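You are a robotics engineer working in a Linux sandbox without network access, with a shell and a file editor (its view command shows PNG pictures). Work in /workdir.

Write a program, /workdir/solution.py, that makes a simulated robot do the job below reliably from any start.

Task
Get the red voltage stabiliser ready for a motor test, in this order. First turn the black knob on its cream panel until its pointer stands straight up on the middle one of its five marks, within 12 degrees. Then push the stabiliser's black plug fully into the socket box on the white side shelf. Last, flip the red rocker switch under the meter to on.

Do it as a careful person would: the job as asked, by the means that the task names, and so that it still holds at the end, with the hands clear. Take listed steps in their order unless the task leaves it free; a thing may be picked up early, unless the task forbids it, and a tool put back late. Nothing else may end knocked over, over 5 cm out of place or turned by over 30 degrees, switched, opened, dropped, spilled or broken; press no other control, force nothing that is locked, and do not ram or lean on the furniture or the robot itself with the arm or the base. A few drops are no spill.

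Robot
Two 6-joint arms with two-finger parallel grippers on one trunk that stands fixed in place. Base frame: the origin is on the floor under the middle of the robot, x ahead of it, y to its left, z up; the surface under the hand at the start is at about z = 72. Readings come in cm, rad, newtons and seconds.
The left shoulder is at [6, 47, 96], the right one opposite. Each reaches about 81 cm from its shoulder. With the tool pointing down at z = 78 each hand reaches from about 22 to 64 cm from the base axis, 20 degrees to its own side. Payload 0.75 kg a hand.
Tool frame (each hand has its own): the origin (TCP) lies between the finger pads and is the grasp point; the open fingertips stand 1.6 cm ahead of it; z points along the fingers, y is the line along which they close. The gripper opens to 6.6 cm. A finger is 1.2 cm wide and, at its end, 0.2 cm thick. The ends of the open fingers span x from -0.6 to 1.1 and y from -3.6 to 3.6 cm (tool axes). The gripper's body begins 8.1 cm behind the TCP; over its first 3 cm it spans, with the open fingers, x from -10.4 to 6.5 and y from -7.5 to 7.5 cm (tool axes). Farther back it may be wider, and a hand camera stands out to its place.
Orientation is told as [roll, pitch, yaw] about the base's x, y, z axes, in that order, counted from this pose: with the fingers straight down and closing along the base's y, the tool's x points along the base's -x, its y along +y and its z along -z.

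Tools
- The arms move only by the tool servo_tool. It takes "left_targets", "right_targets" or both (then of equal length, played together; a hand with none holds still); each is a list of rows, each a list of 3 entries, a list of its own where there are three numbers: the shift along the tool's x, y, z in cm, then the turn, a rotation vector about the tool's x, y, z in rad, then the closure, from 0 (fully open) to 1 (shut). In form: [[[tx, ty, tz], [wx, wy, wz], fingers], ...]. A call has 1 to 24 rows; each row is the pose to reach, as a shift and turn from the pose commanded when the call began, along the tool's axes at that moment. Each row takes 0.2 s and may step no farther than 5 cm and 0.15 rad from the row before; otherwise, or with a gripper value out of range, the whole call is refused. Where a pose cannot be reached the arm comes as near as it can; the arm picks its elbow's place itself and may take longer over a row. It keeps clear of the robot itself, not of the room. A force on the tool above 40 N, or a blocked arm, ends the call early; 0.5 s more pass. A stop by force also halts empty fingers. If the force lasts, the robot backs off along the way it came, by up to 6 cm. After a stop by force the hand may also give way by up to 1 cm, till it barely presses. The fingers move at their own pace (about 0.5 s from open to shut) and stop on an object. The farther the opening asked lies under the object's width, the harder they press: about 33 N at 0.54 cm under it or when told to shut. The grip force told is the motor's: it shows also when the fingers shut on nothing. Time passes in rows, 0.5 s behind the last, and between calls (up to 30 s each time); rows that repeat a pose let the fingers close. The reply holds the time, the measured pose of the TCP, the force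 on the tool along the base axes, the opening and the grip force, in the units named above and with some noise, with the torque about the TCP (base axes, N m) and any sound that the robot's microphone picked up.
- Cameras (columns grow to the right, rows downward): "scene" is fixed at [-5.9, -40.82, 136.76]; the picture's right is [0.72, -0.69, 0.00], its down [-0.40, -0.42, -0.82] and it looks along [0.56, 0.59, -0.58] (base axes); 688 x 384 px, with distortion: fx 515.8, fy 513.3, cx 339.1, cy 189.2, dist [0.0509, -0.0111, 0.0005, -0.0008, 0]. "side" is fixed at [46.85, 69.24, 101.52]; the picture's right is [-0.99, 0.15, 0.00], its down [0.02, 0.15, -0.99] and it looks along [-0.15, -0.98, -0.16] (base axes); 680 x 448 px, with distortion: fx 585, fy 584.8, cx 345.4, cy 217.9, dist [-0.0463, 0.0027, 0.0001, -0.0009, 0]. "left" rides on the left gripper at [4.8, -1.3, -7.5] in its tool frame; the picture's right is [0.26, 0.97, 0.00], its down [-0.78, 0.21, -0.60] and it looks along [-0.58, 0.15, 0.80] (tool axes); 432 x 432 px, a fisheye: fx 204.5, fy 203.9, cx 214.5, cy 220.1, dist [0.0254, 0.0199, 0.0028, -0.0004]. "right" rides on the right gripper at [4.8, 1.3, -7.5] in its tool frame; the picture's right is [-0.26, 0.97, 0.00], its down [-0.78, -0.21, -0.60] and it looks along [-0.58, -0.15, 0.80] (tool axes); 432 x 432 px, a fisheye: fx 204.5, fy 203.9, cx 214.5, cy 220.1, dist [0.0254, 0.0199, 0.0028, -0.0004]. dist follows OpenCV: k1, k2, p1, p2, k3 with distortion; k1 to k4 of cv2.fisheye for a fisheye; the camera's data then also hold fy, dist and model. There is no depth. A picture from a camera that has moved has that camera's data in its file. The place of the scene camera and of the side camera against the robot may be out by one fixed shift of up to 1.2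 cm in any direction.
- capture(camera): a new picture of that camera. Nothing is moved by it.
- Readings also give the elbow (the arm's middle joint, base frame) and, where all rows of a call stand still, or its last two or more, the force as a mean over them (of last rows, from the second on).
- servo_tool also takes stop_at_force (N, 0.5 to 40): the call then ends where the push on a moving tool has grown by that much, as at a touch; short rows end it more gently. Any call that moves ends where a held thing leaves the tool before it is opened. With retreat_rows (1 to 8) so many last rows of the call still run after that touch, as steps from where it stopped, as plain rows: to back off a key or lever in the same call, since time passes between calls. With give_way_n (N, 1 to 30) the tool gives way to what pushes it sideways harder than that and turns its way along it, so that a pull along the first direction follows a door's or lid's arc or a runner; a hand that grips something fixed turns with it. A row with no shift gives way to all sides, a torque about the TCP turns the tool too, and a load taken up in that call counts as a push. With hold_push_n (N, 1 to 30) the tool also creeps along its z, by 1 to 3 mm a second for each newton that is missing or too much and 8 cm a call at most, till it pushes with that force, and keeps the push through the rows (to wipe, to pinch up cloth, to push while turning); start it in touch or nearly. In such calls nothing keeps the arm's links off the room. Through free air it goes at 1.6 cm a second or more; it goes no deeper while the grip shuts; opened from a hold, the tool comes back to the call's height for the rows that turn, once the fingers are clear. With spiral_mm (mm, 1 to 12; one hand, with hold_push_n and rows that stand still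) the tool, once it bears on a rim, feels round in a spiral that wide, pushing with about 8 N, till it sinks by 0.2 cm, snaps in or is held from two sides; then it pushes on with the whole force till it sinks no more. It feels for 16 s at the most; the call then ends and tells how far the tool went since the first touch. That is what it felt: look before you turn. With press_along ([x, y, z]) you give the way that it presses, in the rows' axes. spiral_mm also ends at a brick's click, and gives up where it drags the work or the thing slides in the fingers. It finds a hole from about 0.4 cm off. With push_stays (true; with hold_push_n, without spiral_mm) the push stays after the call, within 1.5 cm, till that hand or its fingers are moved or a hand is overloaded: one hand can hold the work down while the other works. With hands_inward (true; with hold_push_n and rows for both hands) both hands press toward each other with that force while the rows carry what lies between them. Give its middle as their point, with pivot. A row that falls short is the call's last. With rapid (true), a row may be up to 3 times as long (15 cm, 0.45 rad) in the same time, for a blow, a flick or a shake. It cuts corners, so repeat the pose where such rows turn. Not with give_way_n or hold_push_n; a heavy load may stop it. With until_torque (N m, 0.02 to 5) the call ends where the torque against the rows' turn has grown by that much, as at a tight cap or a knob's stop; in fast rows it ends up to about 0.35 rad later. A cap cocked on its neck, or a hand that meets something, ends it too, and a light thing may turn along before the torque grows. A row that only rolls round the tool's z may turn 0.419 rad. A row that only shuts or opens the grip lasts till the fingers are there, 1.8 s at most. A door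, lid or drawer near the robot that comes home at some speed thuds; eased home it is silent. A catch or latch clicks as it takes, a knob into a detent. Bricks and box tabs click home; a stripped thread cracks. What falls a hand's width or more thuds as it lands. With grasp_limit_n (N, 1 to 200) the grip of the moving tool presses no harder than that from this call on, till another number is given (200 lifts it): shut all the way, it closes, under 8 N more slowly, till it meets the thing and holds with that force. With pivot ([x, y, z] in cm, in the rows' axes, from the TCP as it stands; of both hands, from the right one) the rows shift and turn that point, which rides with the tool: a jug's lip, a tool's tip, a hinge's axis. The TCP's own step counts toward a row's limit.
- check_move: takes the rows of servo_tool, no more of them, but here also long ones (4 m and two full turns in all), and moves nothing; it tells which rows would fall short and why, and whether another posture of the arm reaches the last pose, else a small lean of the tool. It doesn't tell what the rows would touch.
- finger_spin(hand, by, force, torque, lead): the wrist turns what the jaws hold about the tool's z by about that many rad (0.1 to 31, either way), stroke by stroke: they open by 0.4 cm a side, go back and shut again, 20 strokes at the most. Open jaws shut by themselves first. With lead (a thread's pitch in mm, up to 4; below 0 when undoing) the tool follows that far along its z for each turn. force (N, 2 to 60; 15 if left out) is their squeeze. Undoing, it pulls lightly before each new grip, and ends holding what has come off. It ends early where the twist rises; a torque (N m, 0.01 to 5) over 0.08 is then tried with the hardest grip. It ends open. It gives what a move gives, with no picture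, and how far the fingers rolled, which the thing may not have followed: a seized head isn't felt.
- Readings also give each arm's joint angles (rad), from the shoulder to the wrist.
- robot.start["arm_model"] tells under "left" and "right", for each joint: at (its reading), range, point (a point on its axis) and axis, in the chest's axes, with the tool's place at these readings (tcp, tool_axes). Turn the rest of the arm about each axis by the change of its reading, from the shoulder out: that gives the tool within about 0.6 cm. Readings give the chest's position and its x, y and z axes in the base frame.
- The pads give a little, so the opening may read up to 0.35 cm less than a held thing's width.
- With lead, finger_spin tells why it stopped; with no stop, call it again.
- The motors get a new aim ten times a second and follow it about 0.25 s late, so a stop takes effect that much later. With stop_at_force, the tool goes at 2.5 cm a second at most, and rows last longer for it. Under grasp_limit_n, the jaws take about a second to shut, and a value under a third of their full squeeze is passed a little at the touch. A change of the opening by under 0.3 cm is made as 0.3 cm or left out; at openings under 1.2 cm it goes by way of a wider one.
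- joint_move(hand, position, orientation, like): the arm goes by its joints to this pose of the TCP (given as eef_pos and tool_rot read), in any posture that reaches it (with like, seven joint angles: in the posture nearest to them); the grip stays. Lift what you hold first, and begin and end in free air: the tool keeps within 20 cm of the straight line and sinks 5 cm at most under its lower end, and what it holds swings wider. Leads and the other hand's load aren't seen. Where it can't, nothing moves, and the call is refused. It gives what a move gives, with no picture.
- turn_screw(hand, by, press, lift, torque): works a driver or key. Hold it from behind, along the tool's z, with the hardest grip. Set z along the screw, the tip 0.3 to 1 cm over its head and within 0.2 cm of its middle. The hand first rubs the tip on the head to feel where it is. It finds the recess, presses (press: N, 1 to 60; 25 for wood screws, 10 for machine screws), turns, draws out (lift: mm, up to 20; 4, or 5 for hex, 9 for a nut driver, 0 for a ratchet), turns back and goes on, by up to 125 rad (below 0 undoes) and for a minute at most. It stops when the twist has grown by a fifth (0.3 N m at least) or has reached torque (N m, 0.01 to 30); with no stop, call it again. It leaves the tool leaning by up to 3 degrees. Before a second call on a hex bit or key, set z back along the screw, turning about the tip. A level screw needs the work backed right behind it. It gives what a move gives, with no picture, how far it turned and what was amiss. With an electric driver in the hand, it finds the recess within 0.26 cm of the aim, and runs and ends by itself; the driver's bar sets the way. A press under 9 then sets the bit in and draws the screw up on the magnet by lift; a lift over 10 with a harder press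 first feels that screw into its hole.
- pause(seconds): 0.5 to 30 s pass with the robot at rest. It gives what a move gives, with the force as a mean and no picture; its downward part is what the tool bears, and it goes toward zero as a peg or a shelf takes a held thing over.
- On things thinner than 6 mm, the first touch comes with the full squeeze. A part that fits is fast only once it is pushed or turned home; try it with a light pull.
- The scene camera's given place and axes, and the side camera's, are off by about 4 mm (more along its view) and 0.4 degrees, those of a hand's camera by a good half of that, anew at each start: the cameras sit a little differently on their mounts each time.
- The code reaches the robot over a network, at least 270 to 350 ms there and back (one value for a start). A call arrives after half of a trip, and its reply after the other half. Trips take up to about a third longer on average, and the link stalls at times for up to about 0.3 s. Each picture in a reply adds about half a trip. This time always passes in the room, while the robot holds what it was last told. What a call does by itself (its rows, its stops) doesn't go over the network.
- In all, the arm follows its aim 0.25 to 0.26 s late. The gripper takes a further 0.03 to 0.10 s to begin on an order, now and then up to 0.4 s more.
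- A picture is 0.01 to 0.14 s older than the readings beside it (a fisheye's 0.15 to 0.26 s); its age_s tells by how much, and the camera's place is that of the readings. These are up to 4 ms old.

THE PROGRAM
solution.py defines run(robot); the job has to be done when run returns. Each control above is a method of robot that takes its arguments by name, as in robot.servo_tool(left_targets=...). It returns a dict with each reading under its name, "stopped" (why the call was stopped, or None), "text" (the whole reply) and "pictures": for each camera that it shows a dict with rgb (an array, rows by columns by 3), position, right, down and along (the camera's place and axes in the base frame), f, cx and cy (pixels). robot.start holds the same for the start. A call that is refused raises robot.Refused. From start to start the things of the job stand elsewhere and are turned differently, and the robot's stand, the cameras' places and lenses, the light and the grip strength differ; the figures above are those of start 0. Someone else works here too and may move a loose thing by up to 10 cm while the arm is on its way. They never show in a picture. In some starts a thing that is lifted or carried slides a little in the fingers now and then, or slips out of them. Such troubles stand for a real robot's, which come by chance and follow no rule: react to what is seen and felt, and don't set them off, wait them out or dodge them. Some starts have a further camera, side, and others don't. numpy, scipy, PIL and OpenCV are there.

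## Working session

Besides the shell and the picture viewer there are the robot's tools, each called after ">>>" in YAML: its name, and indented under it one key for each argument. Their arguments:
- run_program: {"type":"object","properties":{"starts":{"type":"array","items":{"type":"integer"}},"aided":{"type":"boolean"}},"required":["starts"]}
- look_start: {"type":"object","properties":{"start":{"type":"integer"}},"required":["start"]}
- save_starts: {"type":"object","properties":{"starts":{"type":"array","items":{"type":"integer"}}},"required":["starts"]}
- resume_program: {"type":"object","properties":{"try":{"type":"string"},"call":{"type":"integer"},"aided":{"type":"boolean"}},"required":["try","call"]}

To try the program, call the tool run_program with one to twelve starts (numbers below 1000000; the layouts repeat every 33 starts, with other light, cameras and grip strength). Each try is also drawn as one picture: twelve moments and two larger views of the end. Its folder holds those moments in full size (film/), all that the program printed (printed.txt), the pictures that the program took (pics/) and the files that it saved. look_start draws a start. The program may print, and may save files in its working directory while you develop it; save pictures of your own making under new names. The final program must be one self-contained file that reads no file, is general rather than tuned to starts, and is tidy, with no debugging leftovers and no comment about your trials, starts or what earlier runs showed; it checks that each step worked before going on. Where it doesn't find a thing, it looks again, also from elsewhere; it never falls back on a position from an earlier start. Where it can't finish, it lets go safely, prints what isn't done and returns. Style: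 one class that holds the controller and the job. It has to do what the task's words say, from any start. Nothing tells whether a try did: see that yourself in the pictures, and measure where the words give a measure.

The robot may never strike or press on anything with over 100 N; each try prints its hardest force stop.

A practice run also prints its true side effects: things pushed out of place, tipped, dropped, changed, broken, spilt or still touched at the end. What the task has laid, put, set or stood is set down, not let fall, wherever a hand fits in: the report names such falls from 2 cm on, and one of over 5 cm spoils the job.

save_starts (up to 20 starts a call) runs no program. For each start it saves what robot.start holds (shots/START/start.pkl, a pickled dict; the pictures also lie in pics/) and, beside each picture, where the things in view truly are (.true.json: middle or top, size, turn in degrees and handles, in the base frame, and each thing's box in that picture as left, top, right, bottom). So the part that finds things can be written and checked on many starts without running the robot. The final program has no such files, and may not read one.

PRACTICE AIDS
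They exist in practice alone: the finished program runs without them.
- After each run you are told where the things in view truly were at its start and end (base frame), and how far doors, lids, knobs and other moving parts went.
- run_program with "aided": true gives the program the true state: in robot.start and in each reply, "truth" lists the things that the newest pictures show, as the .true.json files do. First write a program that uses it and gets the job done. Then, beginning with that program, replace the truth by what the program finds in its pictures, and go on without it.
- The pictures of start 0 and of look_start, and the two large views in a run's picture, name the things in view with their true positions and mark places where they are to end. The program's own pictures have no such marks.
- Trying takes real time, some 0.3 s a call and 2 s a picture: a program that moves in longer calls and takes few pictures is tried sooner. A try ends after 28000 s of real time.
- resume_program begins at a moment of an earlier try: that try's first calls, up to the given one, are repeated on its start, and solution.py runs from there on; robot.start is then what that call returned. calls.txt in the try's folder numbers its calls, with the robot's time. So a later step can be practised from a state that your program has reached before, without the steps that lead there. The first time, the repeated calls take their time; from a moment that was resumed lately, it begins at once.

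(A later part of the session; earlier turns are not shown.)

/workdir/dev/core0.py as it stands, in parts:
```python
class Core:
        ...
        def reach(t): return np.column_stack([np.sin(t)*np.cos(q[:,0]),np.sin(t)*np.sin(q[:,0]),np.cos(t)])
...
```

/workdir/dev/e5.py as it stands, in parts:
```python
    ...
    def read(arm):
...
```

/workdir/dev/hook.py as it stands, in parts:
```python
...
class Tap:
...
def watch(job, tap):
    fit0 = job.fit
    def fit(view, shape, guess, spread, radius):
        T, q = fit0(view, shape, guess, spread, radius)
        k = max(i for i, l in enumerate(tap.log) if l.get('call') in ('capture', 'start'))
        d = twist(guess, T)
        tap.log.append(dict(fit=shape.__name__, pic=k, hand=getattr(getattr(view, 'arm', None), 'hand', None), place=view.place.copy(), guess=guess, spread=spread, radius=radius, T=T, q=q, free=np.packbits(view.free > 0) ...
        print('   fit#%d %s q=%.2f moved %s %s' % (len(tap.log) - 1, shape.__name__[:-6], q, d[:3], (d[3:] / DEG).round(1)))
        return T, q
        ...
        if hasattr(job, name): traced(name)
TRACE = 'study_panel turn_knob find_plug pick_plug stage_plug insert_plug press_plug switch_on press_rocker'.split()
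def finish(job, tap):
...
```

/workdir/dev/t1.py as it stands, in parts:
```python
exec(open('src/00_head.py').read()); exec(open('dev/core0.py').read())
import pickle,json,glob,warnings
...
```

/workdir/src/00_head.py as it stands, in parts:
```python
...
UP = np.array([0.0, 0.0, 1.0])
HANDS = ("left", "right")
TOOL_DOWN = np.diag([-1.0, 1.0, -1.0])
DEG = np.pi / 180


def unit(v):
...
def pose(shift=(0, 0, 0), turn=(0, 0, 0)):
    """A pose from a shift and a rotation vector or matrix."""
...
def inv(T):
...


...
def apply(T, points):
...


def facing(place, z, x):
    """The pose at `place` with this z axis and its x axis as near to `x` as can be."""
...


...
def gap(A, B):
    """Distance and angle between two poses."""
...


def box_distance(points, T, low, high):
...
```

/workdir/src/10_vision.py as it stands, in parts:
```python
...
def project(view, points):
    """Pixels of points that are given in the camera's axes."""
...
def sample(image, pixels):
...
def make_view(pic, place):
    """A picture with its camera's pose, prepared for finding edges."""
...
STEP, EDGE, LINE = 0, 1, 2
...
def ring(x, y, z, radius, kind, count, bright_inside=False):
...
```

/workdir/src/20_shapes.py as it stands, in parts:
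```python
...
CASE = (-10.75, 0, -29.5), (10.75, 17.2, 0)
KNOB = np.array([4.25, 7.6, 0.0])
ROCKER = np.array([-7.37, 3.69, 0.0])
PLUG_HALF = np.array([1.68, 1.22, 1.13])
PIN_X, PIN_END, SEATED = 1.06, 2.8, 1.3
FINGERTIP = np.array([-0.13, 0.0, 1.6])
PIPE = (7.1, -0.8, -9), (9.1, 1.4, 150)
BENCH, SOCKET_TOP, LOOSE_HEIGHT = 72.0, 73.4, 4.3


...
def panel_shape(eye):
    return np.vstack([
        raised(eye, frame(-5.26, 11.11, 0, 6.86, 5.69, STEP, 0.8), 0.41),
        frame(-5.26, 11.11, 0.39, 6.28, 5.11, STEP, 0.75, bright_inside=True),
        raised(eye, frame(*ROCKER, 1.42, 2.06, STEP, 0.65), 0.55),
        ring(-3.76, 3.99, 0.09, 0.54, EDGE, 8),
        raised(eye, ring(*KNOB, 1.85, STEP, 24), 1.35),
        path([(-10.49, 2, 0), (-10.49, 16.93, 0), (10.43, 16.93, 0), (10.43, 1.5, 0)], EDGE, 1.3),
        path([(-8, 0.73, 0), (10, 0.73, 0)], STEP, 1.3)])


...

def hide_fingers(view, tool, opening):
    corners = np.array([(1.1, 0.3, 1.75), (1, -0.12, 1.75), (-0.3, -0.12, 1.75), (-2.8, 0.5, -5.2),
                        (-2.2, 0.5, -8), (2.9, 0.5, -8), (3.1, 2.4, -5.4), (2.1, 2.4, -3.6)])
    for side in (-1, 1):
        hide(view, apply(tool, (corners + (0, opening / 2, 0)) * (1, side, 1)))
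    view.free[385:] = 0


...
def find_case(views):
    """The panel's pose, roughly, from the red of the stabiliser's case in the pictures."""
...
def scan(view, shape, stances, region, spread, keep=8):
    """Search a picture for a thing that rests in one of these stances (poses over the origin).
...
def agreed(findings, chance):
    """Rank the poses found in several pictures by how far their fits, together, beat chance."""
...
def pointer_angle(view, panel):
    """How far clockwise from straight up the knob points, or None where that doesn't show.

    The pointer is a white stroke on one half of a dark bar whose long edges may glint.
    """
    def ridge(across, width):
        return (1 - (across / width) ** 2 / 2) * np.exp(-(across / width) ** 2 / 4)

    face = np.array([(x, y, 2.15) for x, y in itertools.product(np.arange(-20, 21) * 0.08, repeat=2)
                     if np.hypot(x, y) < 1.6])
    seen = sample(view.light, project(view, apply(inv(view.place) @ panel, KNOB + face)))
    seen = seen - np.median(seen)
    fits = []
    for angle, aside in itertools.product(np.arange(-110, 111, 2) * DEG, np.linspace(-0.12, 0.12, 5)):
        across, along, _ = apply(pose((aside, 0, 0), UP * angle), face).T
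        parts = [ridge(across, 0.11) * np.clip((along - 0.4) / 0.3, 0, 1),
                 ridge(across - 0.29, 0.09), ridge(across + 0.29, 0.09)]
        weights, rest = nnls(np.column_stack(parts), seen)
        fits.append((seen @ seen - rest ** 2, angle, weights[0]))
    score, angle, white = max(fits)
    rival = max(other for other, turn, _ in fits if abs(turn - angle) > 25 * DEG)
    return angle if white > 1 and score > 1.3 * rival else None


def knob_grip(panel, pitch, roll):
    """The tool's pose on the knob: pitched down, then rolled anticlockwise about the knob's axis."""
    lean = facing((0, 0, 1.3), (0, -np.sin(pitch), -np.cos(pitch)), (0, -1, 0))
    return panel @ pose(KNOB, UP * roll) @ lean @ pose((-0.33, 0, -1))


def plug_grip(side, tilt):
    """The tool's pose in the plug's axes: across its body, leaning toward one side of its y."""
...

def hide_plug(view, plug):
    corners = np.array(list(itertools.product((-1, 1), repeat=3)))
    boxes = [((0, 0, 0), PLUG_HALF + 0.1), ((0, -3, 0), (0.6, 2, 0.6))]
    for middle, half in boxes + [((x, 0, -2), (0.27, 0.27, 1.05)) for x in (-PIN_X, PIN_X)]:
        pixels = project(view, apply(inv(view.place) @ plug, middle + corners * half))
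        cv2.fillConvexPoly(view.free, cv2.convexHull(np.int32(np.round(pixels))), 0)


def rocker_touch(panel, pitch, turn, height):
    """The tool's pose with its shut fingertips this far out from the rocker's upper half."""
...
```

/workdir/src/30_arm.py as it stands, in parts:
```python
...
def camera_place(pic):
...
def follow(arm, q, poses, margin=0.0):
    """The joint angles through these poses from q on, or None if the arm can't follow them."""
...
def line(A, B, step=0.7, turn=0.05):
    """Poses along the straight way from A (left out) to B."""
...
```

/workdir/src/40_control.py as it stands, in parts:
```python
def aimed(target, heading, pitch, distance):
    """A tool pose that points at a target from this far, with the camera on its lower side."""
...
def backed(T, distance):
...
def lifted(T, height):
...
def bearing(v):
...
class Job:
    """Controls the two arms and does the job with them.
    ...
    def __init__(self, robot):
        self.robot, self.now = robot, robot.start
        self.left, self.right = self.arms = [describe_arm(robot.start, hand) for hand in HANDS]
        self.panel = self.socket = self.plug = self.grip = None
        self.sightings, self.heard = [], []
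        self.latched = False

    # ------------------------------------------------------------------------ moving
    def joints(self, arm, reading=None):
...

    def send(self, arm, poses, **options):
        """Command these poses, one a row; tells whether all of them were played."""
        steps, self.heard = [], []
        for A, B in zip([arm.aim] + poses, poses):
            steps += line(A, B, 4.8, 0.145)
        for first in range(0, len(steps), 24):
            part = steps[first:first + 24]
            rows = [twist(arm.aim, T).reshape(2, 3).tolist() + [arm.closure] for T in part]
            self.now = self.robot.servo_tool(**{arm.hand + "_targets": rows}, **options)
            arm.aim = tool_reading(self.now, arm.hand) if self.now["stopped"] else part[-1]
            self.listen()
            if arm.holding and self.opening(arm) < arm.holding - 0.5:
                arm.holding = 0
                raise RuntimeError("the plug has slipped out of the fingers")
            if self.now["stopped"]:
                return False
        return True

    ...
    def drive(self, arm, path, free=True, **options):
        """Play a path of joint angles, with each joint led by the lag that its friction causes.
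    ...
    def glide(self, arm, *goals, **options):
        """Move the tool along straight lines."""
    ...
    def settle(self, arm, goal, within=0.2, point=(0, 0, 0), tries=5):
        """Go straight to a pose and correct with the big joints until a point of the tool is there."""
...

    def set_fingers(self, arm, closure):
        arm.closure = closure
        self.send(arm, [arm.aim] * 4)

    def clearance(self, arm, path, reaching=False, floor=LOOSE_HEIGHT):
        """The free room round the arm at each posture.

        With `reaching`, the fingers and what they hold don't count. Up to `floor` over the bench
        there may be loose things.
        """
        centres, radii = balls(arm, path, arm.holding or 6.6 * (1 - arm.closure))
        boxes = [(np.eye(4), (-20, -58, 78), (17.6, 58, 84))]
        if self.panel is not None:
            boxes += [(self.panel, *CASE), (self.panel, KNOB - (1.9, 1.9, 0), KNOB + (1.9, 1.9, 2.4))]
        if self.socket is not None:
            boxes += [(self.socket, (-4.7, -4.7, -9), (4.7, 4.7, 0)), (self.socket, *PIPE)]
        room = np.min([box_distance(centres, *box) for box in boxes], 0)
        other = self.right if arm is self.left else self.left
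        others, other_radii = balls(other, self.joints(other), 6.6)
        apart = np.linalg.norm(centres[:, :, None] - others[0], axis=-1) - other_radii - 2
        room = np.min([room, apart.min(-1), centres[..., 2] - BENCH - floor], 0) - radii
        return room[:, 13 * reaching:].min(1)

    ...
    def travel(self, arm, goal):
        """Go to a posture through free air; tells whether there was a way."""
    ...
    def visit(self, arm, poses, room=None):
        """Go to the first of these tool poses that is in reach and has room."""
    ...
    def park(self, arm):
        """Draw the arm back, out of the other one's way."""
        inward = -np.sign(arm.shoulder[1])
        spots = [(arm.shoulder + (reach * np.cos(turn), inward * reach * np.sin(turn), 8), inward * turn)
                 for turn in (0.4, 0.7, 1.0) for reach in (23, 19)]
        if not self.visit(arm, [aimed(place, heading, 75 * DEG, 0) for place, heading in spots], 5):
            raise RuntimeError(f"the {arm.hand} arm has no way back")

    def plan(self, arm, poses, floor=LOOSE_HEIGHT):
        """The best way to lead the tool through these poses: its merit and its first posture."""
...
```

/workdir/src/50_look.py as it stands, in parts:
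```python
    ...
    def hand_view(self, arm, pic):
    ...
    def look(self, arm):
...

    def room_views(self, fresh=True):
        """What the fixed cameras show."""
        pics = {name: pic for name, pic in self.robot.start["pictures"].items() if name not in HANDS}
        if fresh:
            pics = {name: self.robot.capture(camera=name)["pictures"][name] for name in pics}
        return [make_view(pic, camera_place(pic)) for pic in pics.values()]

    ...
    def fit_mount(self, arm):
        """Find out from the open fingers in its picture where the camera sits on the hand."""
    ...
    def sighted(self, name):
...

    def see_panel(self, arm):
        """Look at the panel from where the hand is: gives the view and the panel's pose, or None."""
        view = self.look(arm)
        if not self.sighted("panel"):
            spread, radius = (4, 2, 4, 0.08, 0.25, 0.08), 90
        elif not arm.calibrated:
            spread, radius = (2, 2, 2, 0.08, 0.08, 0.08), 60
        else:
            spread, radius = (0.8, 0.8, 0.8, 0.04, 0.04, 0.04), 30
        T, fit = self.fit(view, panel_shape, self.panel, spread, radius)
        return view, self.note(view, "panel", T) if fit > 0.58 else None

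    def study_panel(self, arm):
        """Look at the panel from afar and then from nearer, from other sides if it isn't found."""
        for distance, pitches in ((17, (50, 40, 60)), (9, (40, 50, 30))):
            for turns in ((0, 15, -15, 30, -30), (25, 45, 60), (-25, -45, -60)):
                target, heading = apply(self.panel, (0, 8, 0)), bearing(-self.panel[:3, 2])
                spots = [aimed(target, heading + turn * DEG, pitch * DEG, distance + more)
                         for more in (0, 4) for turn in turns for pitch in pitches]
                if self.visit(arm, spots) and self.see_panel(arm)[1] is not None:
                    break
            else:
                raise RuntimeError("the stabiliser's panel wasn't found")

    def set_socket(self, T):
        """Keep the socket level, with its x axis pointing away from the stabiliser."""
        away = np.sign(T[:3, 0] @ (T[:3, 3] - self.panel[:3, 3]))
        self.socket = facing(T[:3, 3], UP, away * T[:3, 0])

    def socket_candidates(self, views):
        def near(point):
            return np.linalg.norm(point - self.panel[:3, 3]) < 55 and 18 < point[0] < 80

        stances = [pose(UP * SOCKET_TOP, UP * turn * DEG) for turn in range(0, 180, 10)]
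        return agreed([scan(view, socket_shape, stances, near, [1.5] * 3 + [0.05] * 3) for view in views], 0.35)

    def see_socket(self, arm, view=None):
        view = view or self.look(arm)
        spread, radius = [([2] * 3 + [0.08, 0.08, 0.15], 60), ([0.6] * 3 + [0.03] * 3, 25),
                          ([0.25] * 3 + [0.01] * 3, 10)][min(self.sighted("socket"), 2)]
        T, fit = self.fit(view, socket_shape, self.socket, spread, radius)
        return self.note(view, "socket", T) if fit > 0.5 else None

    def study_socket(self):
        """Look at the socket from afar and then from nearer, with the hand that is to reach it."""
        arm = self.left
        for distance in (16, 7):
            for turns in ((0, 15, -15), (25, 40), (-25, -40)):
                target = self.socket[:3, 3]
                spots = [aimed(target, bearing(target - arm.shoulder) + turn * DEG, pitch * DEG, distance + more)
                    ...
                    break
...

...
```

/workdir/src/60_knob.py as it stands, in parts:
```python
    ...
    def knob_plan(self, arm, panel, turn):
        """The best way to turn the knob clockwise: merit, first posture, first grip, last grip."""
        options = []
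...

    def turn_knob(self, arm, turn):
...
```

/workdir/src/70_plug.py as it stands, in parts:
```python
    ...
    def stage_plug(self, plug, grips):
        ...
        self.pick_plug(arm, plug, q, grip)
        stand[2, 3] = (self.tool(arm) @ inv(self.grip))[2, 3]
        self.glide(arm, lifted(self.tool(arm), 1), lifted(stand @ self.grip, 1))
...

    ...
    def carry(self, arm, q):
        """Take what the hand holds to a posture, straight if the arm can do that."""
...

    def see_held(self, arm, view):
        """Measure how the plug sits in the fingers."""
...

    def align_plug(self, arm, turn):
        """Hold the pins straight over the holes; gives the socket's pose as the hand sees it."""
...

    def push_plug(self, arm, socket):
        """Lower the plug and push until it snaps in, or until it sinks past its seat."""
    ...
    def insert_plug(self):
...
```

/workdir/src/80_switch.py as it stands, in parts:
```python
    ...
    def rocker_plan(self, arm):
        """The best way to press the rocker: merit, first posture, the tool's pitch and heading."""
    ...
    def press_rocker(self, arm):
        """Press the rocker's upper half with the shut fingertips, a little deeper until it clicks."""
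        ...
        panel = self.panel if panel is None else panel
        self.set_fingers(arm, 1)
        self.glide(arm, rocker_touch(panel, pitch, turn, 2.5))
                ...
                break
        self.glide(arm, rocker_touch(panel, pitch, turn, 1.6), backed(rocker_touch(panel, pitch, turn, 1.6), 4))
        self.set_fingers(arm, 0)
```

View /workdir/dev/m.png

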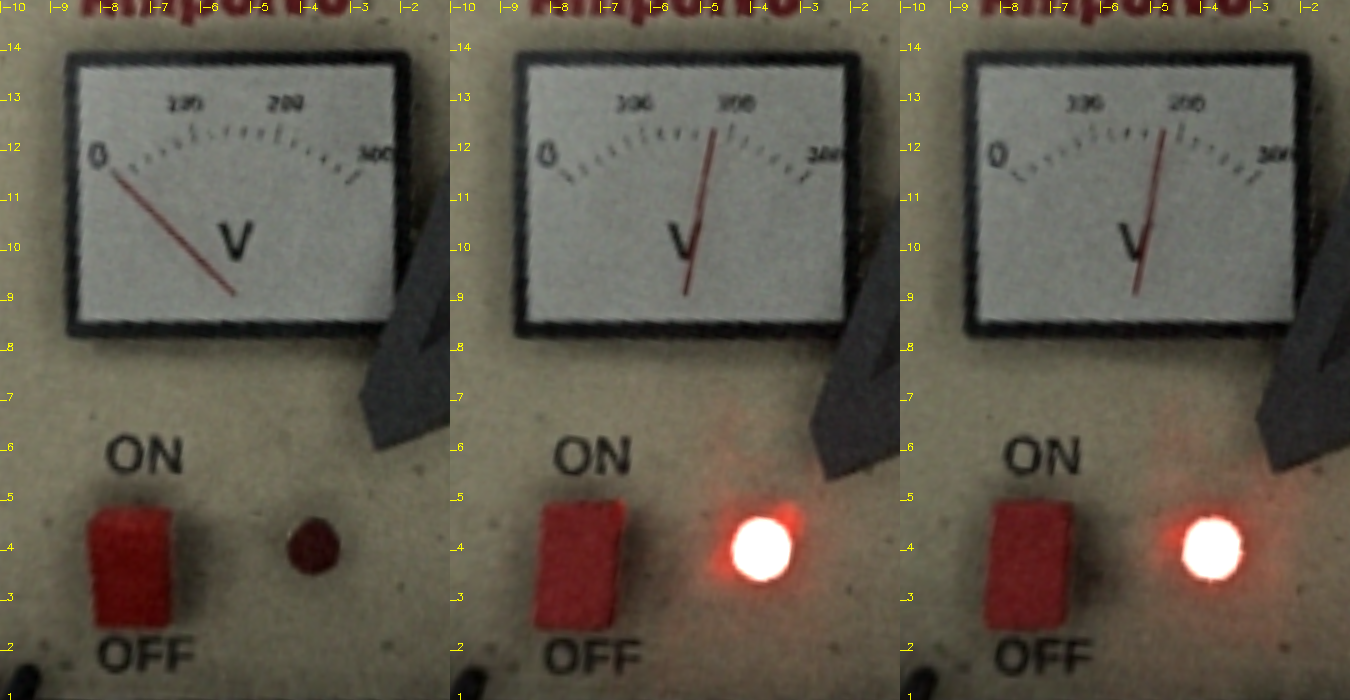

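```bash
cd /workdir && python - <<'E'
p='src/20_shapes.py'; s=open(p).read()
s=s.replace('''ROCKER = np.array([-7.37, 3.69, 0.0])
''','''ROCKER = np.array([-7.37, 3.69, 0.0])
LAMP = np.array([-3.76, 3.99, 0.09])
''').replace("ring(-3.76, 3.99, 0.09, 0.54, EDGE, 8)","ring(*LAMP, 0.54, EDGE, 8)")
s=s.replace('''PIPE = (7.1, -0.8, -9), (9.1, 1.4, 150)
BENCH, SOCKET_TOP, LOOSE_HEIGHT = 72.0, 73.4, 4.3
''','''BENCH, SHELF, SOCKET_TOP, LOOSE_HEIGHT = 72.0, 69.0, 73.4, 4.3
CARRY_HEIGHT = SOCKET_TOP + PIN_END + 1.5

# Boxes in the socket's axes: the pipe beside it; its plate, its box, the shelf and the bench.
BENCH_EDGE = -10.0
PIPE = (7.1, -0.8, -9), (9.1, 1.4, 150)
FURNITURE = [((-4.2, -4.2, -5), (4.2, 4.2, 0)), ((-4.8, -4.8, -5), (4.8, 4.8, -1)),
             ((-7.3, -30, -7), (7, 30, SHELF - SOCKET_TOP)),
             ((-150, -150, -7), (BENCH_EDGE, 30, BENCH - SOCKET_TOP))]
''')
s=s.replace('''def hide_fingers(''','''def finger_edges(opening):
    """Points along the fingers' edges, in the tool's axes."""
    lines = [((0.86, 0, 1.6), (1.85, 0.6, -3.8)), ((-0.13, 0, 1.6), (-2.5, 0.65, -5.2)),
             ((0.86, 0.25, 1.6), (1.9, 2.3, -3.6)), ((-0.13, 0.25, 1.6), (-1.9, 2.3, -3.6))]
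    points = np.vstack([np.linspace(a, b, 12) for a, b in lines]) + (0, opening / 2, 0)
    return np.vstack([points, points * (1, -1, 1)])


def hide_fingers(''')
s=s.replace('''def knob_grip(''','''def lamp_lit(view, panel):
    """Whether the pilot lamp outshines the panel round it, or None where it doesn't show."""
    seen = inv(view.place) @ panel
    lamp, beside = [project(view, apply(seen, ring(*LAMP, radius, EDGE, 16)[:, :3])) for radius in (0.25, 1.3)]
    if sample(view.free, lamp).min() < 1:
        return None
    return np.median(sample(view.rgb, lamp)[:, 0]) > 0.95 * np.median(sample(view.rgb, beside)[:, 0])


def knob_grip(''')
s=s.replace('''def hide_plug(''','''def sleeve_grip(side, tilt, roll):
    """Like plug_grip, but on the cord's sleeve, for a plug whose body has no room beside it."""
    lean = facing((0, -2.2 if side > 0 else -2.9, 0), (0, side * np.sin(tilt), -np.cos(tilt)), (0, -side, 0))
    return pose(turn=(0, roll, 0)) @ lean @ pose((-0.36, 0, -1))


def hide_plug(''')
s=s.replace('''    face = np.array([(x, y, 2.15) for x, y in itertools.product(np.arange(-20, 21) * 0.08, repeat=2)
                     if np.hypot(x, y) < 1.6])
    seen = sample(view.light, project(view, apply(inv(view.place) @ panel, KNOB + face)))
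    seen = seen - np.median(seen)
''','''    face = np.array([(x, y, 2.15) for x, y in itertools.product(np.arange(-20, 21) * 0.08, repeat=2)
                     if np.hypot(x, y) < 1.6])
    pixels = project(view, apply(inv(view.place) @ panel, KNOB + face))
    if sample(view.free, pixels).mean() < 0.9:
        return None
    seen = sample(view.light, pixels)
    seen = seen - np.median(seen)
''')
open(p,'w').write(s)

p='src/40_control.py'; s=open(p).read()
s=s.replace('''        self.panel = self.socket = self.plug = self.grip = None
        self.sightings, self.heard = [], []
        self.latched = False
''','''        self.panel = self.socket = self.grip = self.plug_place = None
        self.sightings, self.false_sockets, self.heard = [], [], []
        self.knob_set = self.latched = self.powered = False
        self.restands = 0
''')
s=s.replace('''                arm.holding = 0
                raise''','''                arm.holding, self.plug_place = 0, self.held(arm)[:3, 3]
                raise''')
s=s.replace('''    def send(self''','''    def held(self, arm):
        """The pose of the plug in this hand."""
        return self.tool(arm) @ inv(self.grip)

    def send(self''')
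s=s.replace('''    def set_fingers(self, arm, closure):
        arm.closure = closure
        self.send(arm, [arm.aim] * 4)
''','''    def set_fingers(self, arm, opening):
        closure = 1 - opening / WIDE
        if closure != arm.closure:
            arm.closure = closure
            self.send(arm, [arm.aim] * 4)

    def let_go(self, arm, opening=WIDE):
        """Stop pushing, open the fingers and draw them back."""
        self.drive(arm, [self.joints(arm)], free=False)
        arm.holding = 0
        self.set_fingers(arm, opening)
        self.withdraw(arm)

    def withdraw(self, arm):
        """Draw the fingers back, or else up, and open them wide."""
        tool = self.tool(arm)
        for goal in (backed(tool, 4), lifted(backed(tool, 2.5), 2), backed(tool, 2), lifted(tool, 2)):
            path = follow(arm, self.joints(arm), line(tool, goal))
            if path is not None and self.drive(arm, path):
                break
        self.set_fingers(arm, WIDE)
''')
s=s.replace("arm.holding or 6.6 * (1 - arm.closure)","arm.holding or WIDE * (1 - arm.closure)").replace("self.joints(other), 6.6)","self.joints(other), WIDE)")
s=s.replace('''        if not self.visit(arm, [aimed(place, heading, 75 * DEG, 0) for place, heading in spots], 5):
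''','''        poses = [aimed(place, heading, 75 * DEG, 0) for place, heading in spots]
        if min(gap(self.tool(arm), T)[0] for T in poses) > 3 and not self.visit(arm, poses, 5):
''')
open(p,'w').write(s)
p='src/00_head.py'; s=open(p).read(); s=s.replace("DEG = np.pi / 180\n","DEG = np.pi / 180\nWIDE, SHUT = 6.6, 0.0\n"); open(p,'w').write(s)

p='src/50_look.py'; s=open(p).read()
a=s.index("    def room_views"); b=s.index("    def fit(")
s=s[:a]+'''    def room_views(self):
        """What the fixed cameras show now."""
        pics = [self.robot.capture(camera=name)["pictures"][name]
                for name in self.robot.start["pictures"] if name not in HANDS]
        return [make_view(pic, camera_place(pic)) for pic in pics]

    def view_from(self, arm, target, heading, turns, pitches, distances):
        """Point the hand at a target from the first of these sides that is in reach."""
        return self.visit(arm, [aimed(target, heading + turn * DEG, pitch * DEG, distance)
                                for distance in distances for turn in turns for pitch in pitches])

'''+s[b:]
s=s.replace('''    def see_panel(''','''    def forget(self, name):
        self.sightings = [sighting for sighting in self.sightings if sighting[2] != name]

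    def see_panel(''')
a=s.index("    def study_panel"); b=s.index("    def set_socket")
s=s[:a]+'''    def study_panel(self, arm):
        """Look at the panel from afar and then from nearer, from other sides if it isn't found."""
        for distance, pitches in ((17, (50, 40, 60)), (9, (40, 50, 30))):
            for turns in ((0, 15, -15, 30, -30), (25, 45, 60), (-25, -45, -60)):
                target, heading = apply(self.panel, (0, 8, 0)), bearing(-self.panel[:3, 2])
                if (self.view_from(arm, target, heading, turns, pitches, (distance, distance + 4))
                        and self.see_panel(arm)[1] is not None):
                    break
            else:
                self.forget("panel")
                raise RuntimeError("the stabiliser's panel wasn't found")

    def read_panel(self, arm, reader, spot):
        """What `reader` makes of a spot on the panel, from where the hand is or else from other sides."""
        for side in (None, (0, 35), (15, 45), (-15, 45), (0, 55)):
            target, heading = apply(self.panel, spot), bearing(-self.panel[:3, 2])
            if side is None or self.view_from(arm, target, heading + side[0] * DEG,
                                              (0, 10, -10, 20, -20, 35, -35), side[1:], (6, 9)):
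                view, panel = self.see_panel(arm)
                reading = None if panel is None else reader(view, panel)
                if reading is not None:
                    return reading
        raise RuntimeError("the panel can't be read")

'''+s[b:]
a=s.index("    def set_socket"); b=s.index("    def see_socket")
s=s[:a]+'''    def find_socket(self, views):
        """The likeliest socket in these pictures: level, its x axis pointing away from the stabiliser."""
        def near(point):
            return np.linalg.norm(point - self.panel[:3, 3]) < 55 and 18 < point[0] < 80

        stances = [pose(UP * SOCKET_TOP, UP * turn * DEG) for turn in range(0, 180, 10)]
        found = agreed([scan(view, socket_shape, stances, near, [1.5] * 3 + [0.05] * 3) for view in views], 0.35)
        if not found:
            raise RuntimeError("no socket is in sight")
        T = min(found, key=lambda T: sum(gap(T, U)[0] < 4 for U in self.false_sockets))
        return facing(T[:3, 3], UP, T[:3, 0] * np.sign(T[:3, 0] @ (T[:3, 3] - self.panel[:3, 3])))

'''+s[b:]
s=s[:s.index("    def study_socket")]+'''    def study_socket(self, arm):
        """Look at the socket from afar and then from nearer, from other sides if it isn't found."""
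        for distance in (16, 7):
            for turns in ((0, 15, -15), (25, 40), (-25, -40)):
                target = self.socket[:3, 3]
                if (self.view_from(arm, target, bearing(target - arm.shoulder), turns, (55, 48, 65),
                                   (distance, distance + 3, distance + 6))
                        and self.see_socket(arm) is not None):
                    break
            else:
                self.forget("socket")
                self.false_sockets.append(self.socket)
                raise RuntimeError("the socket wasn't found")

    def survey(self):
        """Find the stabiliser and the socket roughly, unless a hand has seen them from close by."""
        if self.sighted("panel") and self.sighted("socket"):
            return
        if self.panel is None:
            views = [self.hand_view(self.arms[HANDS.index(name)], pic) if name in HANDS
                     else make_view(pic, camera_place(pic)) for name, pic in self.robot.start["pictures"].items()]
        else:
            views = self.room_views() + [self.look(arm) for arm in self.arms] + self.side_views()
        if not self.sighted("panel"):
            self.panel = find_case(views)
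        if not self.sighted("socket"):
            self.socket = self.find_socket(views)

    def side_views(self):
        """Pictures that each hand takes from high up, ahead and to its own side."""
        views = []
        for arm in self.arms:
            for turn in (50, 20):
                heading = -np.sign(arm.shoulder[1]) * turn * DEG
                place = arm.shoulder + (36 * np.cos(heading), 36 * np.sin(heading), 3)
                if self.view_from(arm, place, heading, (0,), (75, 65), (0, 4)):
                    views.append(self.look(arm))
            self.park(arm)
        return views
'''
open(p,'w').write(s)

p='src/60_knob.py'; s=open(p).read()
s=s[:s.index("        self.set_fingers(arm, 1)")]+'''        self.set_fingers(arm, SHUT)
        if 2.5 < self.opening(arm) < 4.2:
            self.glide(arm, *grips[1:], free=False)
        self.set_fingers(arm, WIDE)
        self.withdraw(arm)

    def set_knob(self):
        """Turn the knob stroke by stroke until its pointer is seen to stand straight up."""
        arm = max(self.arms, key=lambda arm: self.knob_plan(arm, self.panel, 40 * DEG)[0])
        self.study_panel(arm)
        for stroke in range(8):
            angle = self.read_panel(arm, pointer_angle, KNOB)
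            if abs(angle) < (5 if stroke < 5 else 8) * DEG:
                self.knob_set = True
                return
            self.turn_knob(arm, -angle / np.ceil(abs(angle) / (48 * DEG)))
        raise RuntimeError("the knob doesn't come to its middle mark")
'''
s=s.replace("merit, first posture, first grip, last grip.","merit, first posture, pitch and middle roll.")
open(p,'w').write(s)

p='src/80_switch.py'; s=open(p).read()
s=s.replace("self.set_fingers(arm, 1)","self.set_fingers(arm, SHUT)")
s=s[:s.index("        self.glide(arm, rocker_touch(panel, pitch, turn, 1.6), backed")]+'''        self.glide(arm, rocker_touch(panel, pitch, turn, 1.6))
        self.withdraw(arm)

    def switch_on(self):
        """Make sure that the knob is still set, then press the rocker until the lamp is lit."""
        arm = max(self.arms, key=lambda arm: self.rocker_plan(arm)[0])
        self.study_panel(arm)
        if abs(self.read_panel(arm, pointer_angle, KNOB)) > 10 * DEG:
            self.knob_set = False
            raise RuntimeError("the knob has left its mark")
        for _ in range(3):
            self.press_rocker(arm)
            if self.read_panel(arm, lamp_lit, LAMP):
                self.powered = True
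                return
        raise RuntimeError("the lamp stays dark")
'''
open(p,'w').write(s)
E
cat > src/65_find.py <<'E'

    # ------------------------------------------------------------------------ finding the plug

    def plug_candidates(self, views, middle, radius, fallen=False):
        """What looks like the plug: standing on the bench or, if it may have fallen, beside it too."""
        def within(point, low, high):
            return (np.linalg.norm(point - middle) < radius and point[0] > 16
                    and low < apply(inv(self.socket), point)[0] < high)

        def search_level(view, height, low, high, leans, play):
            stances = [pose(UP * height, UP * turn * DEG) @ pose(turn=np.multiply(lean, DEG))
                       for turn in range(0, 360, 15) for lean in leans]
            found = scan(view, plug_shape, stances, lambda point: within(point, low - 3, high + 3),
                         [1.5] * 3 + [play] * 3)
            return [(fit, T) for fit, T in found if within(T[:3, 3], low, high)]

        upright = [(0, 0, 0)]
        levels = [(BENCH + PIN_END, -100, BENCH_EDGE + 1, upright, 0.05)]
        if fallen:
            leaning = upright + [(25, 0, 0), (-25, 0, 0), (0, 25, 0), (0, -25, 0)]
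            levels += [(SHELF + PIN_END - 0.4, BENCH_EDGE, 9, leaning, 0.15), (SOCKET_TOP + 1.5, -6, 6, leaning, 0.15)]
        found = agreed([[item for level in levels for item in search_level(view, *level)] for view in views], 0.45)
        solids = [(self.panel, *CASE)] + [(self.socket, *box) for box in FURNITURE]
        return [T for T in found if min(box_distance(T[:3, 3], *solid) for solid in solids) > 0]

    def see_plug(self, view, guess, play=1):
        spread = play * np.array([0.6, 0.6, 0.35, 0.1, 0.06, 0.15])
        return self.fit(view, plug_shape, guess, spread, int(20 * play))

    def confirm_plug(self, arm, first, guess):
        """Look at a supposed plug from a second side; gives its pose if both pictures show it."""
        target = guess[:3, 3]
        heading = bearing(target - first.place[:3, 3])
        if not self.view_from(arm, target, heading, (35, -35, 25, -25, 50, -50, 10, -10), (55, 65, 45), (7, 10, 14)):
            return None
        second, options = self.look(arm), []
        for turn in (0, np.pi):
            T, fit = self.see_plug(first, guess @ pose(turn=UP * turn))
            U, other = self.see_plug(second, T)
            far, askew = gap(T, U)
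            options.append((fit + other - 0.1 * far - 0.5 * askew, min(fit, other), U))
        score, fit, plug = max(options, key=lambda option: option[0])
        return plug if score > 1.05 and fit > 0.5 else None

    def find_plug(self, arm):
        """Look where the fixed cameras show the plug, where it last was, and then all round."""
        fallen = self.plug_place is not None
        places = [T[:3, 3] for T in self.plug_candidates(self.room_views(), self.panel[:3, 3], 50)[:2]]
        if fallen:
            places.insert(1, np.r_[self.plug_place[:2], BENCH])
        places += [apply(self.socket, (x, y, -1)) for x, y in ((-6, 9), (-6, -3), (-18, 11), (-18, 0), (-30, 11))]
        for tried, target in enumerate(places):
            if self.view_from(arm, target, bearing(target - arm.shoulder),
                              (0, 20, -20, 40, -40), (60, 50, 70), (10, 13, 18)):
                view = self.look(arm)
                for guess in self.plug_candidates([view], target, 16, fallen or tried > 1)[:2]:
                    plug = self.confirm_plug(arm, view, guess) if self.see_plug(view, guess)[1] > 0.55 else None
                    if plug is not None:
                        self.plug_place = plug[:3, 3]
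                        return plug
        raise RuntimeError("the plug wasn't found")
E
python - <<'E'
old=open('/workdir/src/70_plug.py').read()
def part(a,b): return old[old.index("    def "+a):old.index("    def "+b)]
s='''
    # ------------------------------------------------------------------------ taking the plug

    def socket_plan(self, grip):
        """The best way to put the plug in with this grip: merit, first posture, turn in the socket."""
        options = []
        for turn in (0, np.pi):
            seat = self.socket @ pose(UP * SEATED, UP * turn) @ grip
            options.append(self.plan(self.left, [lifted(seat, 4), seat, backed(seat, 3)], 1) + (turn,))
        return max(options, key=lambda option: option[0])

    def socket_grips(self):
        """The grips with which the plug can be put in, each with its merit."""
        grips = [plug_grip(side, tilt * DEG) for side in (1, -1) for tilt in (35, 31, 39, 43)]
        return [(merit, grip) for grip in grips for merit in self.socket_plan(grip)[:1] if merit > -1]

    def take_plan(self, arm, plug, grip, opening):
        """The way to take the plug with this grip, or with one a little higher if that has no room.

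        Gives the merit, the first posture and the grip.
        """
        solids = [(self.panel, *CASE)] + [(self.socket, *box) for box in FURNITURE]
        for higher in (0, 0.3, 0.55) if opening > 4 else (0,):
            tool = plug @ lifted(grip, higher)
            fingers = np.vstack([apply(backed(tool, back), finger_edges(opening)) for back in (0, 1, 2)])
            if min(box_distance(fingers, *solid).min() for solid in solids) > 0.15:
                poses = [backed(tool, 5), tool, lifted(tool, max(CARRY_HEIGHT - plug[2, 3], 1.5))]
                merit, q = self.plan(arm, poses, np.clip(plug[2, 3] - BENCH, 0, 3))
                return merit - higher, q, lifted(grip, higher)
        return -np.inf, None, grip

    def pick_plan(self, plug, grips):
        """The best of these grips for taking the plug: merit, first posture, grip."""
        options = [(-np.inf, None, None)]
        for worth, grip in grips:
            merit, q, grip = self.take_plan(self.left, plug, grip, WIDE)
            options.append((min(merit, worth) + 0.2 * (merit + worth), q, grip))
        return max(options, key=lambda option: option[0])

    def take_plug(self, arm, plug, q, grip, opening=WIDE):
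        """Go to the plug, looking at it on the way, shut the fingers on it and lift it."""
        if not self.travel(arm, q):
            raise RuntimeError("there is no way to the plug")
        for back in (2.3, 0):
            plug, fit = self.see_plug(self.look(arm), plug)
            if fit < 0.48:
                raise RuntimeError("the plug isn't where it was")
            if not back:
                self.set_fingers(arm, opening)
            self.settle(arm, backed(plug @ grip, back), 0.25)
        self.set_fingers(arm, SHUT)
        if abs(self.opening(arm) - (3.3 if opening > 4 else 0.9)) > 0.5:
            self.let_go(arm, opening)
            raise RuntimeError("the fingers missed the plug")
        arm.holding, self.grip = self.opening(arm), inv(plug) @ self.tool(arm)
        self.lift_plug(arm)

    def lift_plug(self, arm):
        rise = CARRY_HEIGHT - self.held(arm)[2, 3]
        if rise > 0.5:
            self.glide(arm, lifted(self.tool(arm), rise), free=False)

'''+part("carry","see_held")+'''    def stands(self, plug, grips):
        """Poses on the bench from which these grips can take the plug, however its cord turns it.

        Gives the best ones, each with its worth.
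        """
        heading, stands = bearing(plug[:3, 0]), []
        for x, z in itertools.product((-9, -5, -1), (9, 14, 19, 23)):
            place = apply(self.panel, (x, PIN_END, z))
            good = [self.pick_plan(pose(place, UP * (heading + turn * DEG)), grips)[0] > 0.5
                    for turn in range(-90, 90, 20)]
            worth = np.average(good, weights=np.hanning(11)[1:-1] + 0.3) * 10 - 0.1 * gap(plug, pose(place))[0]
            stands += [(worth - 0.02 * abs(turn), pose(place, UP * (heading + turn * DEG))) for turn in (0, 25, -25)]
        return sorted(stands, key=lambda stand: -stand[0])[:24]

    def stand_plan(self, arm, grip, stands):
        """The best way to set the plug down on one of these stands: merit, first posture, stand."""
        options = []
        for worth, stand in stands:
            merit, q = self.plan(arm, [lifted(stand @ grip, 2.5), stand @ grip, backed(stand @ grip, 4)], 2)
            options.append((min(merit, 1) + worth, q, stand))
        return max(options, key=lambda option: option[0])

    def stand_plug(self, arm, stands):
        """Set the plug down on the bench."""
        self.lift_plug(arm)
        _, q, stand = self.stand_plan(arm, self.grip, stands)
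        if q is None or not self.carry(arm, q):
            raise RuntimeError("there is no place to set the plug down")
        self.glide(arm, stand @ self.grip, free=False)
        self.plug_place = stand[:3, 3]
        self.let_go(arm)

    def restand_plan(self, plug, stands):
        """The best way to take the plug for setting it down again: arm, first posture, grip, opening."""
        holds = [(0.02 * tilt + 0.1 * opening, plug_grip(side, tilt * DEG), opening)
                 for side in (1, -1) for tilt in (35, 25, 12) for opening in (WIDE, 4.8)]
        holds += [(-2 - 0.02 * abs(roll), sleeve_grip(side, tilt * DEG, roll * DEG), 2.4)
                  for side, tilt in ((1, 40), (1, 25), (1, 10), (-1, 10), (-1, 25)) for roll in (0, 15, -15, 30, -30)]
        options = [(-np.inf,)]
        for arm, (worth, grip, opening) in itertools.product(self.arms, holds):
            merit, q, grip = self.take_plan(arm, plug, grip, opening)
            if q is not None:
                options.append((min(merit, 1) + worth + self.stand_plan(arm, grip, stands)[0], arm, q, grip, opening))
        best = max(options, key=lambda option: option[0])
        if np.isinf(best[0]):
            raise RuntimeError("the plug is out of reach")
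        return best[1:]

    def restand_plug(self, plug, grips):
        """Move a plug that can't be taken for the socket as it stands."""
        self.restands += 1
        self.park(self.left)
        stands = self.stands(plug, grips)
        arm, q, grip, opening = self.restand_plan(plug, stands)
        if not arm.calibrated:
            self.study_panel(arm)
        self.take_plug(arm, plug, q, grip, opening)
        self.stand_plug(arm, stands)

    # ------------------------------------------------------------------------ plugging in

    def see_held(self, arm, view):
        """Measure how the plug sits in the fingers, where it may have slid."""
        tool, held = view.place @ inv(arm.mount), inv(self.grip)
        guess = tool @ facing(held[:3, 3] * (1, 0, 1), held[:3, 2] * (1, 0, 1), held[:3, 0] * (0, 1, 0))
        plug, fit = self.fit(view, plug_shape, guess, (0.15, 0.3, 0.3, 0.12, 0.03, 0.03), 15)
        if fit < 0.68:
            wider = self.fit(view, plug_shape, guess, (0.15, 0.8, 0.8, 0.4, 0.03, 0.03), 30)
            plug, fit = max((plug, fit + 0.04), wider, key=lambda found: found[1])
        if fit < 0.45:
            raise RuntimeError("the plug can't be made out in the fingers")
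        self.grip = inv(plug) @ tool
        hide_plug(view, plug)

'''+part("align_plug","insert_plug").replace("self.tool(arm) @ inv(self.grip)","self.held(arm)")+'''    def insert_plug(self, arm):
        """Carry the plug over and push it home; after a miss, lift it and aim again."""
        self.see_held(arm, self.look(arm))
        _, q, turn = self.socket_plan(self.grip)
        if q is None or not self.carry(arm, q):
            raise RuntimeError("there is no way to the socket with this grip")
        for x, y in ((0, 0), (0, 0), (0, 0.2), (0, -0.2), (0.2, 0), (-0.2, 0)):
            self.push_plug(arm, self.align_plug(arm, turn) @ pose((x, y, 0)))
            if self.latched:
                return
            self.glide(arm, lifted(self.tool(arm), 2.5), free=False)
        raise RuntimeError("the plug doesn't go home")

    def plug_in(self):
        """Put the plug in with the hand on the socket's side, or first stand it where that hand can."""
        arm = self.left
        if not arm.calibrated or not self.sighted("panel"):
            self.study_panel(arm)
        if self.sighted("socket") < 2:
            self.study_socket(arm)
        grips = self.socket_grips()
        plug = self.find_plug(arm)
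        merit, q, grip = self.pick_plan(plug, grips)
        if merit < 0.3 - 0.7 * self.restands:
            self.restand_plug(plug, grips)
        else:
            self.take_plug(arm, plug, q, grip)
            self.insert_plug(arm)
            self.let_go(arm)
'''
open('/workdir/src/70_plug.py','w').write(s)
E
cat > src/90_run.py <<'E'

    # ------------------------------------------------------------------------ the job

    def steps_left(self):
        steps = [(self.knob_set, self.set_knob, "the knob isn't set"),
                 (self.latched, self.plug_in, "the plug isn't in"),
                 (self.powered, self.switch_on, "the switch isn't on")]
        return [(step, text) for done, step, text in steps if not done]

    def clear_hands(self):
        """Set down what a hand holds, and take both arms out of the way."""
        for arm in self.arms:
            if arm.holding and not self.latched:
                self.stand_plug(arm, self.stands(self.held(arm), self.socket_grips()))
            if arm.closure:
                self.let_go(arm)
        for arm in self.arms:
            self.park(arm)

    def do(self):
        """Do the first step that is still open, and start it afresh if something goes wrong."""
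        for arm in self.arms:
            self.fit_mount(arm)
        lost = True
        for _ in range(16):
            try:
                if lost and self.panel is not None:
                    self.clear_hands()
                if lost:
                    self.survey()
                lost = False
                self.clear_hands()
                if not self.steps_left():
                    break
                self.steps_left()[0][0]()
            except (RuntimeError, self.robot.Refused) as trouble:
                print("Trouble:", trouble)
                lost = True
        for _, text in self.steps_left():
            print("Not done:", text)


def run(robot):
    Job(robot).do()
E
cat > dev/w.py <<'E'
def run(robot):
    tap=Tap(robot); j=Job(tap); watch(j,tap)
    try: j.do(); print('left',[t for _,t in j.steps_left()])
    finally: finish(j,tap)
E
sed -i "s/^TRACE = .*/TRACE = 'set_knob plug_in switch_on survey find_plug confirm_plug take_plug restand_plug stand_plug push_plug press_rocker'.split()/" dev/hook.py; dev/build.sh w; cat dev/b1.py dev/b3.py dev/c6.py
```

```text
exec(open('dev/lib.py').read())
import time
for s in range(int(sys.argv[1]),33,2):
    c=core(s); V=startviews(c.robot.start); t=time.time(); out=''
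    for cams in (('scene','left','right'),('scene','side','left','right')):
        g=gap(find_case([V[k] for k in cams],72),c.panel); out+=' | %.1f %2.0f'%(g[0],g[1]/DEG)
    reg=lambda p:15<p[0]<80 and abs(p[1])<60
    for k in ('scene','left'):
        F=scan(V[k],socket_shape,[pose((0,0,73.4),UP*a*DEG) for a in range(0,180,10)],reg,[1.5]*3+[.05]*3)
        ok=[np.linalg.norm(T[:3,3]-c.socket[:3,3])<3.5 and abs(T[:3,0]@c.socket[:3,0])>.95 for f,T in F]
        far=[np.linalg.norm(T[:3,3]-c.socket[:3,3])>3.5 for f,T in F]
        out+=' || %s %.2f / %.2f'%(k[:2],max([f for (f,T),o in zip(F,ok) if o]+[0]),max([f for (f,T),o in zip(F,ok) if not o]+[0]))
    for k in ('scene','left','right'):
        F=scan(V[k],plug_shape,[pose((0,0,75),UP*a*DEG) for a in range(0,360,15)],lambda p:np.linalg.norm(p-c.panel[:3,3])<40 and p[0]>18,[1.5]*3+[.05]*3)
        ok=[np.linalg.norm(T[:3,3]-c.plug[:3,3])<3.5 for f,T in F]
        out+=' || %s %.2f / %.2f'%(k[:2],max([f for (f,T),o in zip(F,ok) if o]+[0]),max([f for (f,T),o in zip(F,ok) if not o]+[0]))
    print('%2d'%s,out,'%.1f'%(time.time()-t),flush=True)
exec(open('dev/lib.py').read())
import time
for s in range(int(sys.argv[1]),33,2):
    st=loadstart(s); P,S,_=truth(s); t=time.time()
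    j=Job(SimpleNamespace(start=st)); j.survey(); out='%2d panel %.1f %2.0f socket %.1f %2.0f'%(s,gap(j.panel,P)[0],gap(j.panel,P)[1]/DEG,gap(j.socket,S)[0],gap(j.socket,S)[1]/DEG); t1=time.time()-t
    j.now=dict(st)
    for a in j.arms:
        inward=-np.sign(a.shoulder[1]); T=aimed(a.shoulder+(23*np.cos(.4),inward*23*np.sin(.4),8),inward*.4,75*DEG,0); q=postures(a,T)[0]
        j.now[a.hand+'_joint angles']=np.insert(q*a.sign,2,0); j.now[a.hand+'_eef_pos']=T[:3,3]; j.now[a.hand+'_tool_rot']=Rotation.from_matrix(T[:3,:3]@TOOL_DOWN).as_euler('xyz')
    j.panel=P; j.socket=S
    for a in j.arms:
        m,q,p,mid=j.knob_plan(a,P,80*DEG); out+=' | %s %.1f p%.0f m%.0f'%(a.hand,m,p/DEG,mid/DEG)
    print(out,'t %.1f %.1f'%(t1,time.time()-t-t1),flush=True)
exec(open('dev/lib.py').read())
import time
for s in range(int(sys.argv[1]),33,2):
    j=mock(s); a=j.left; G=j.socket_grips(); out='%2d r%.0f %s'%(s,np.linalg.norm((j.socket[:3,3]-a.shoulder)[:2]),np.round([g[0] for g in G[:len(G)//2]],1))
    P=j.plug; d=P[:3,3]-a.shoulder; out+=' plug r%.0f az%4.0f'%(np.linalg.norm(d[:2]),((bearing(P[:3,1])-bearing(d))/DEG+90)%180-90)
    m,q,g=j.pick_plan(P,G); out+=' %.1f'%m
    if m<0.3:
        t=time.time(); arm,q,g,st=j.stage_plan(P,G); out+=' stage %s tilt %.0f move %.0f turn %.0f t %.1f'%(arm.hand,np.arcsin(g[1,2])/DEG,gap(P,st)[0],gap(P,st)[1]/DEG,time.time()-t)
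    print(out,flush=True)
```

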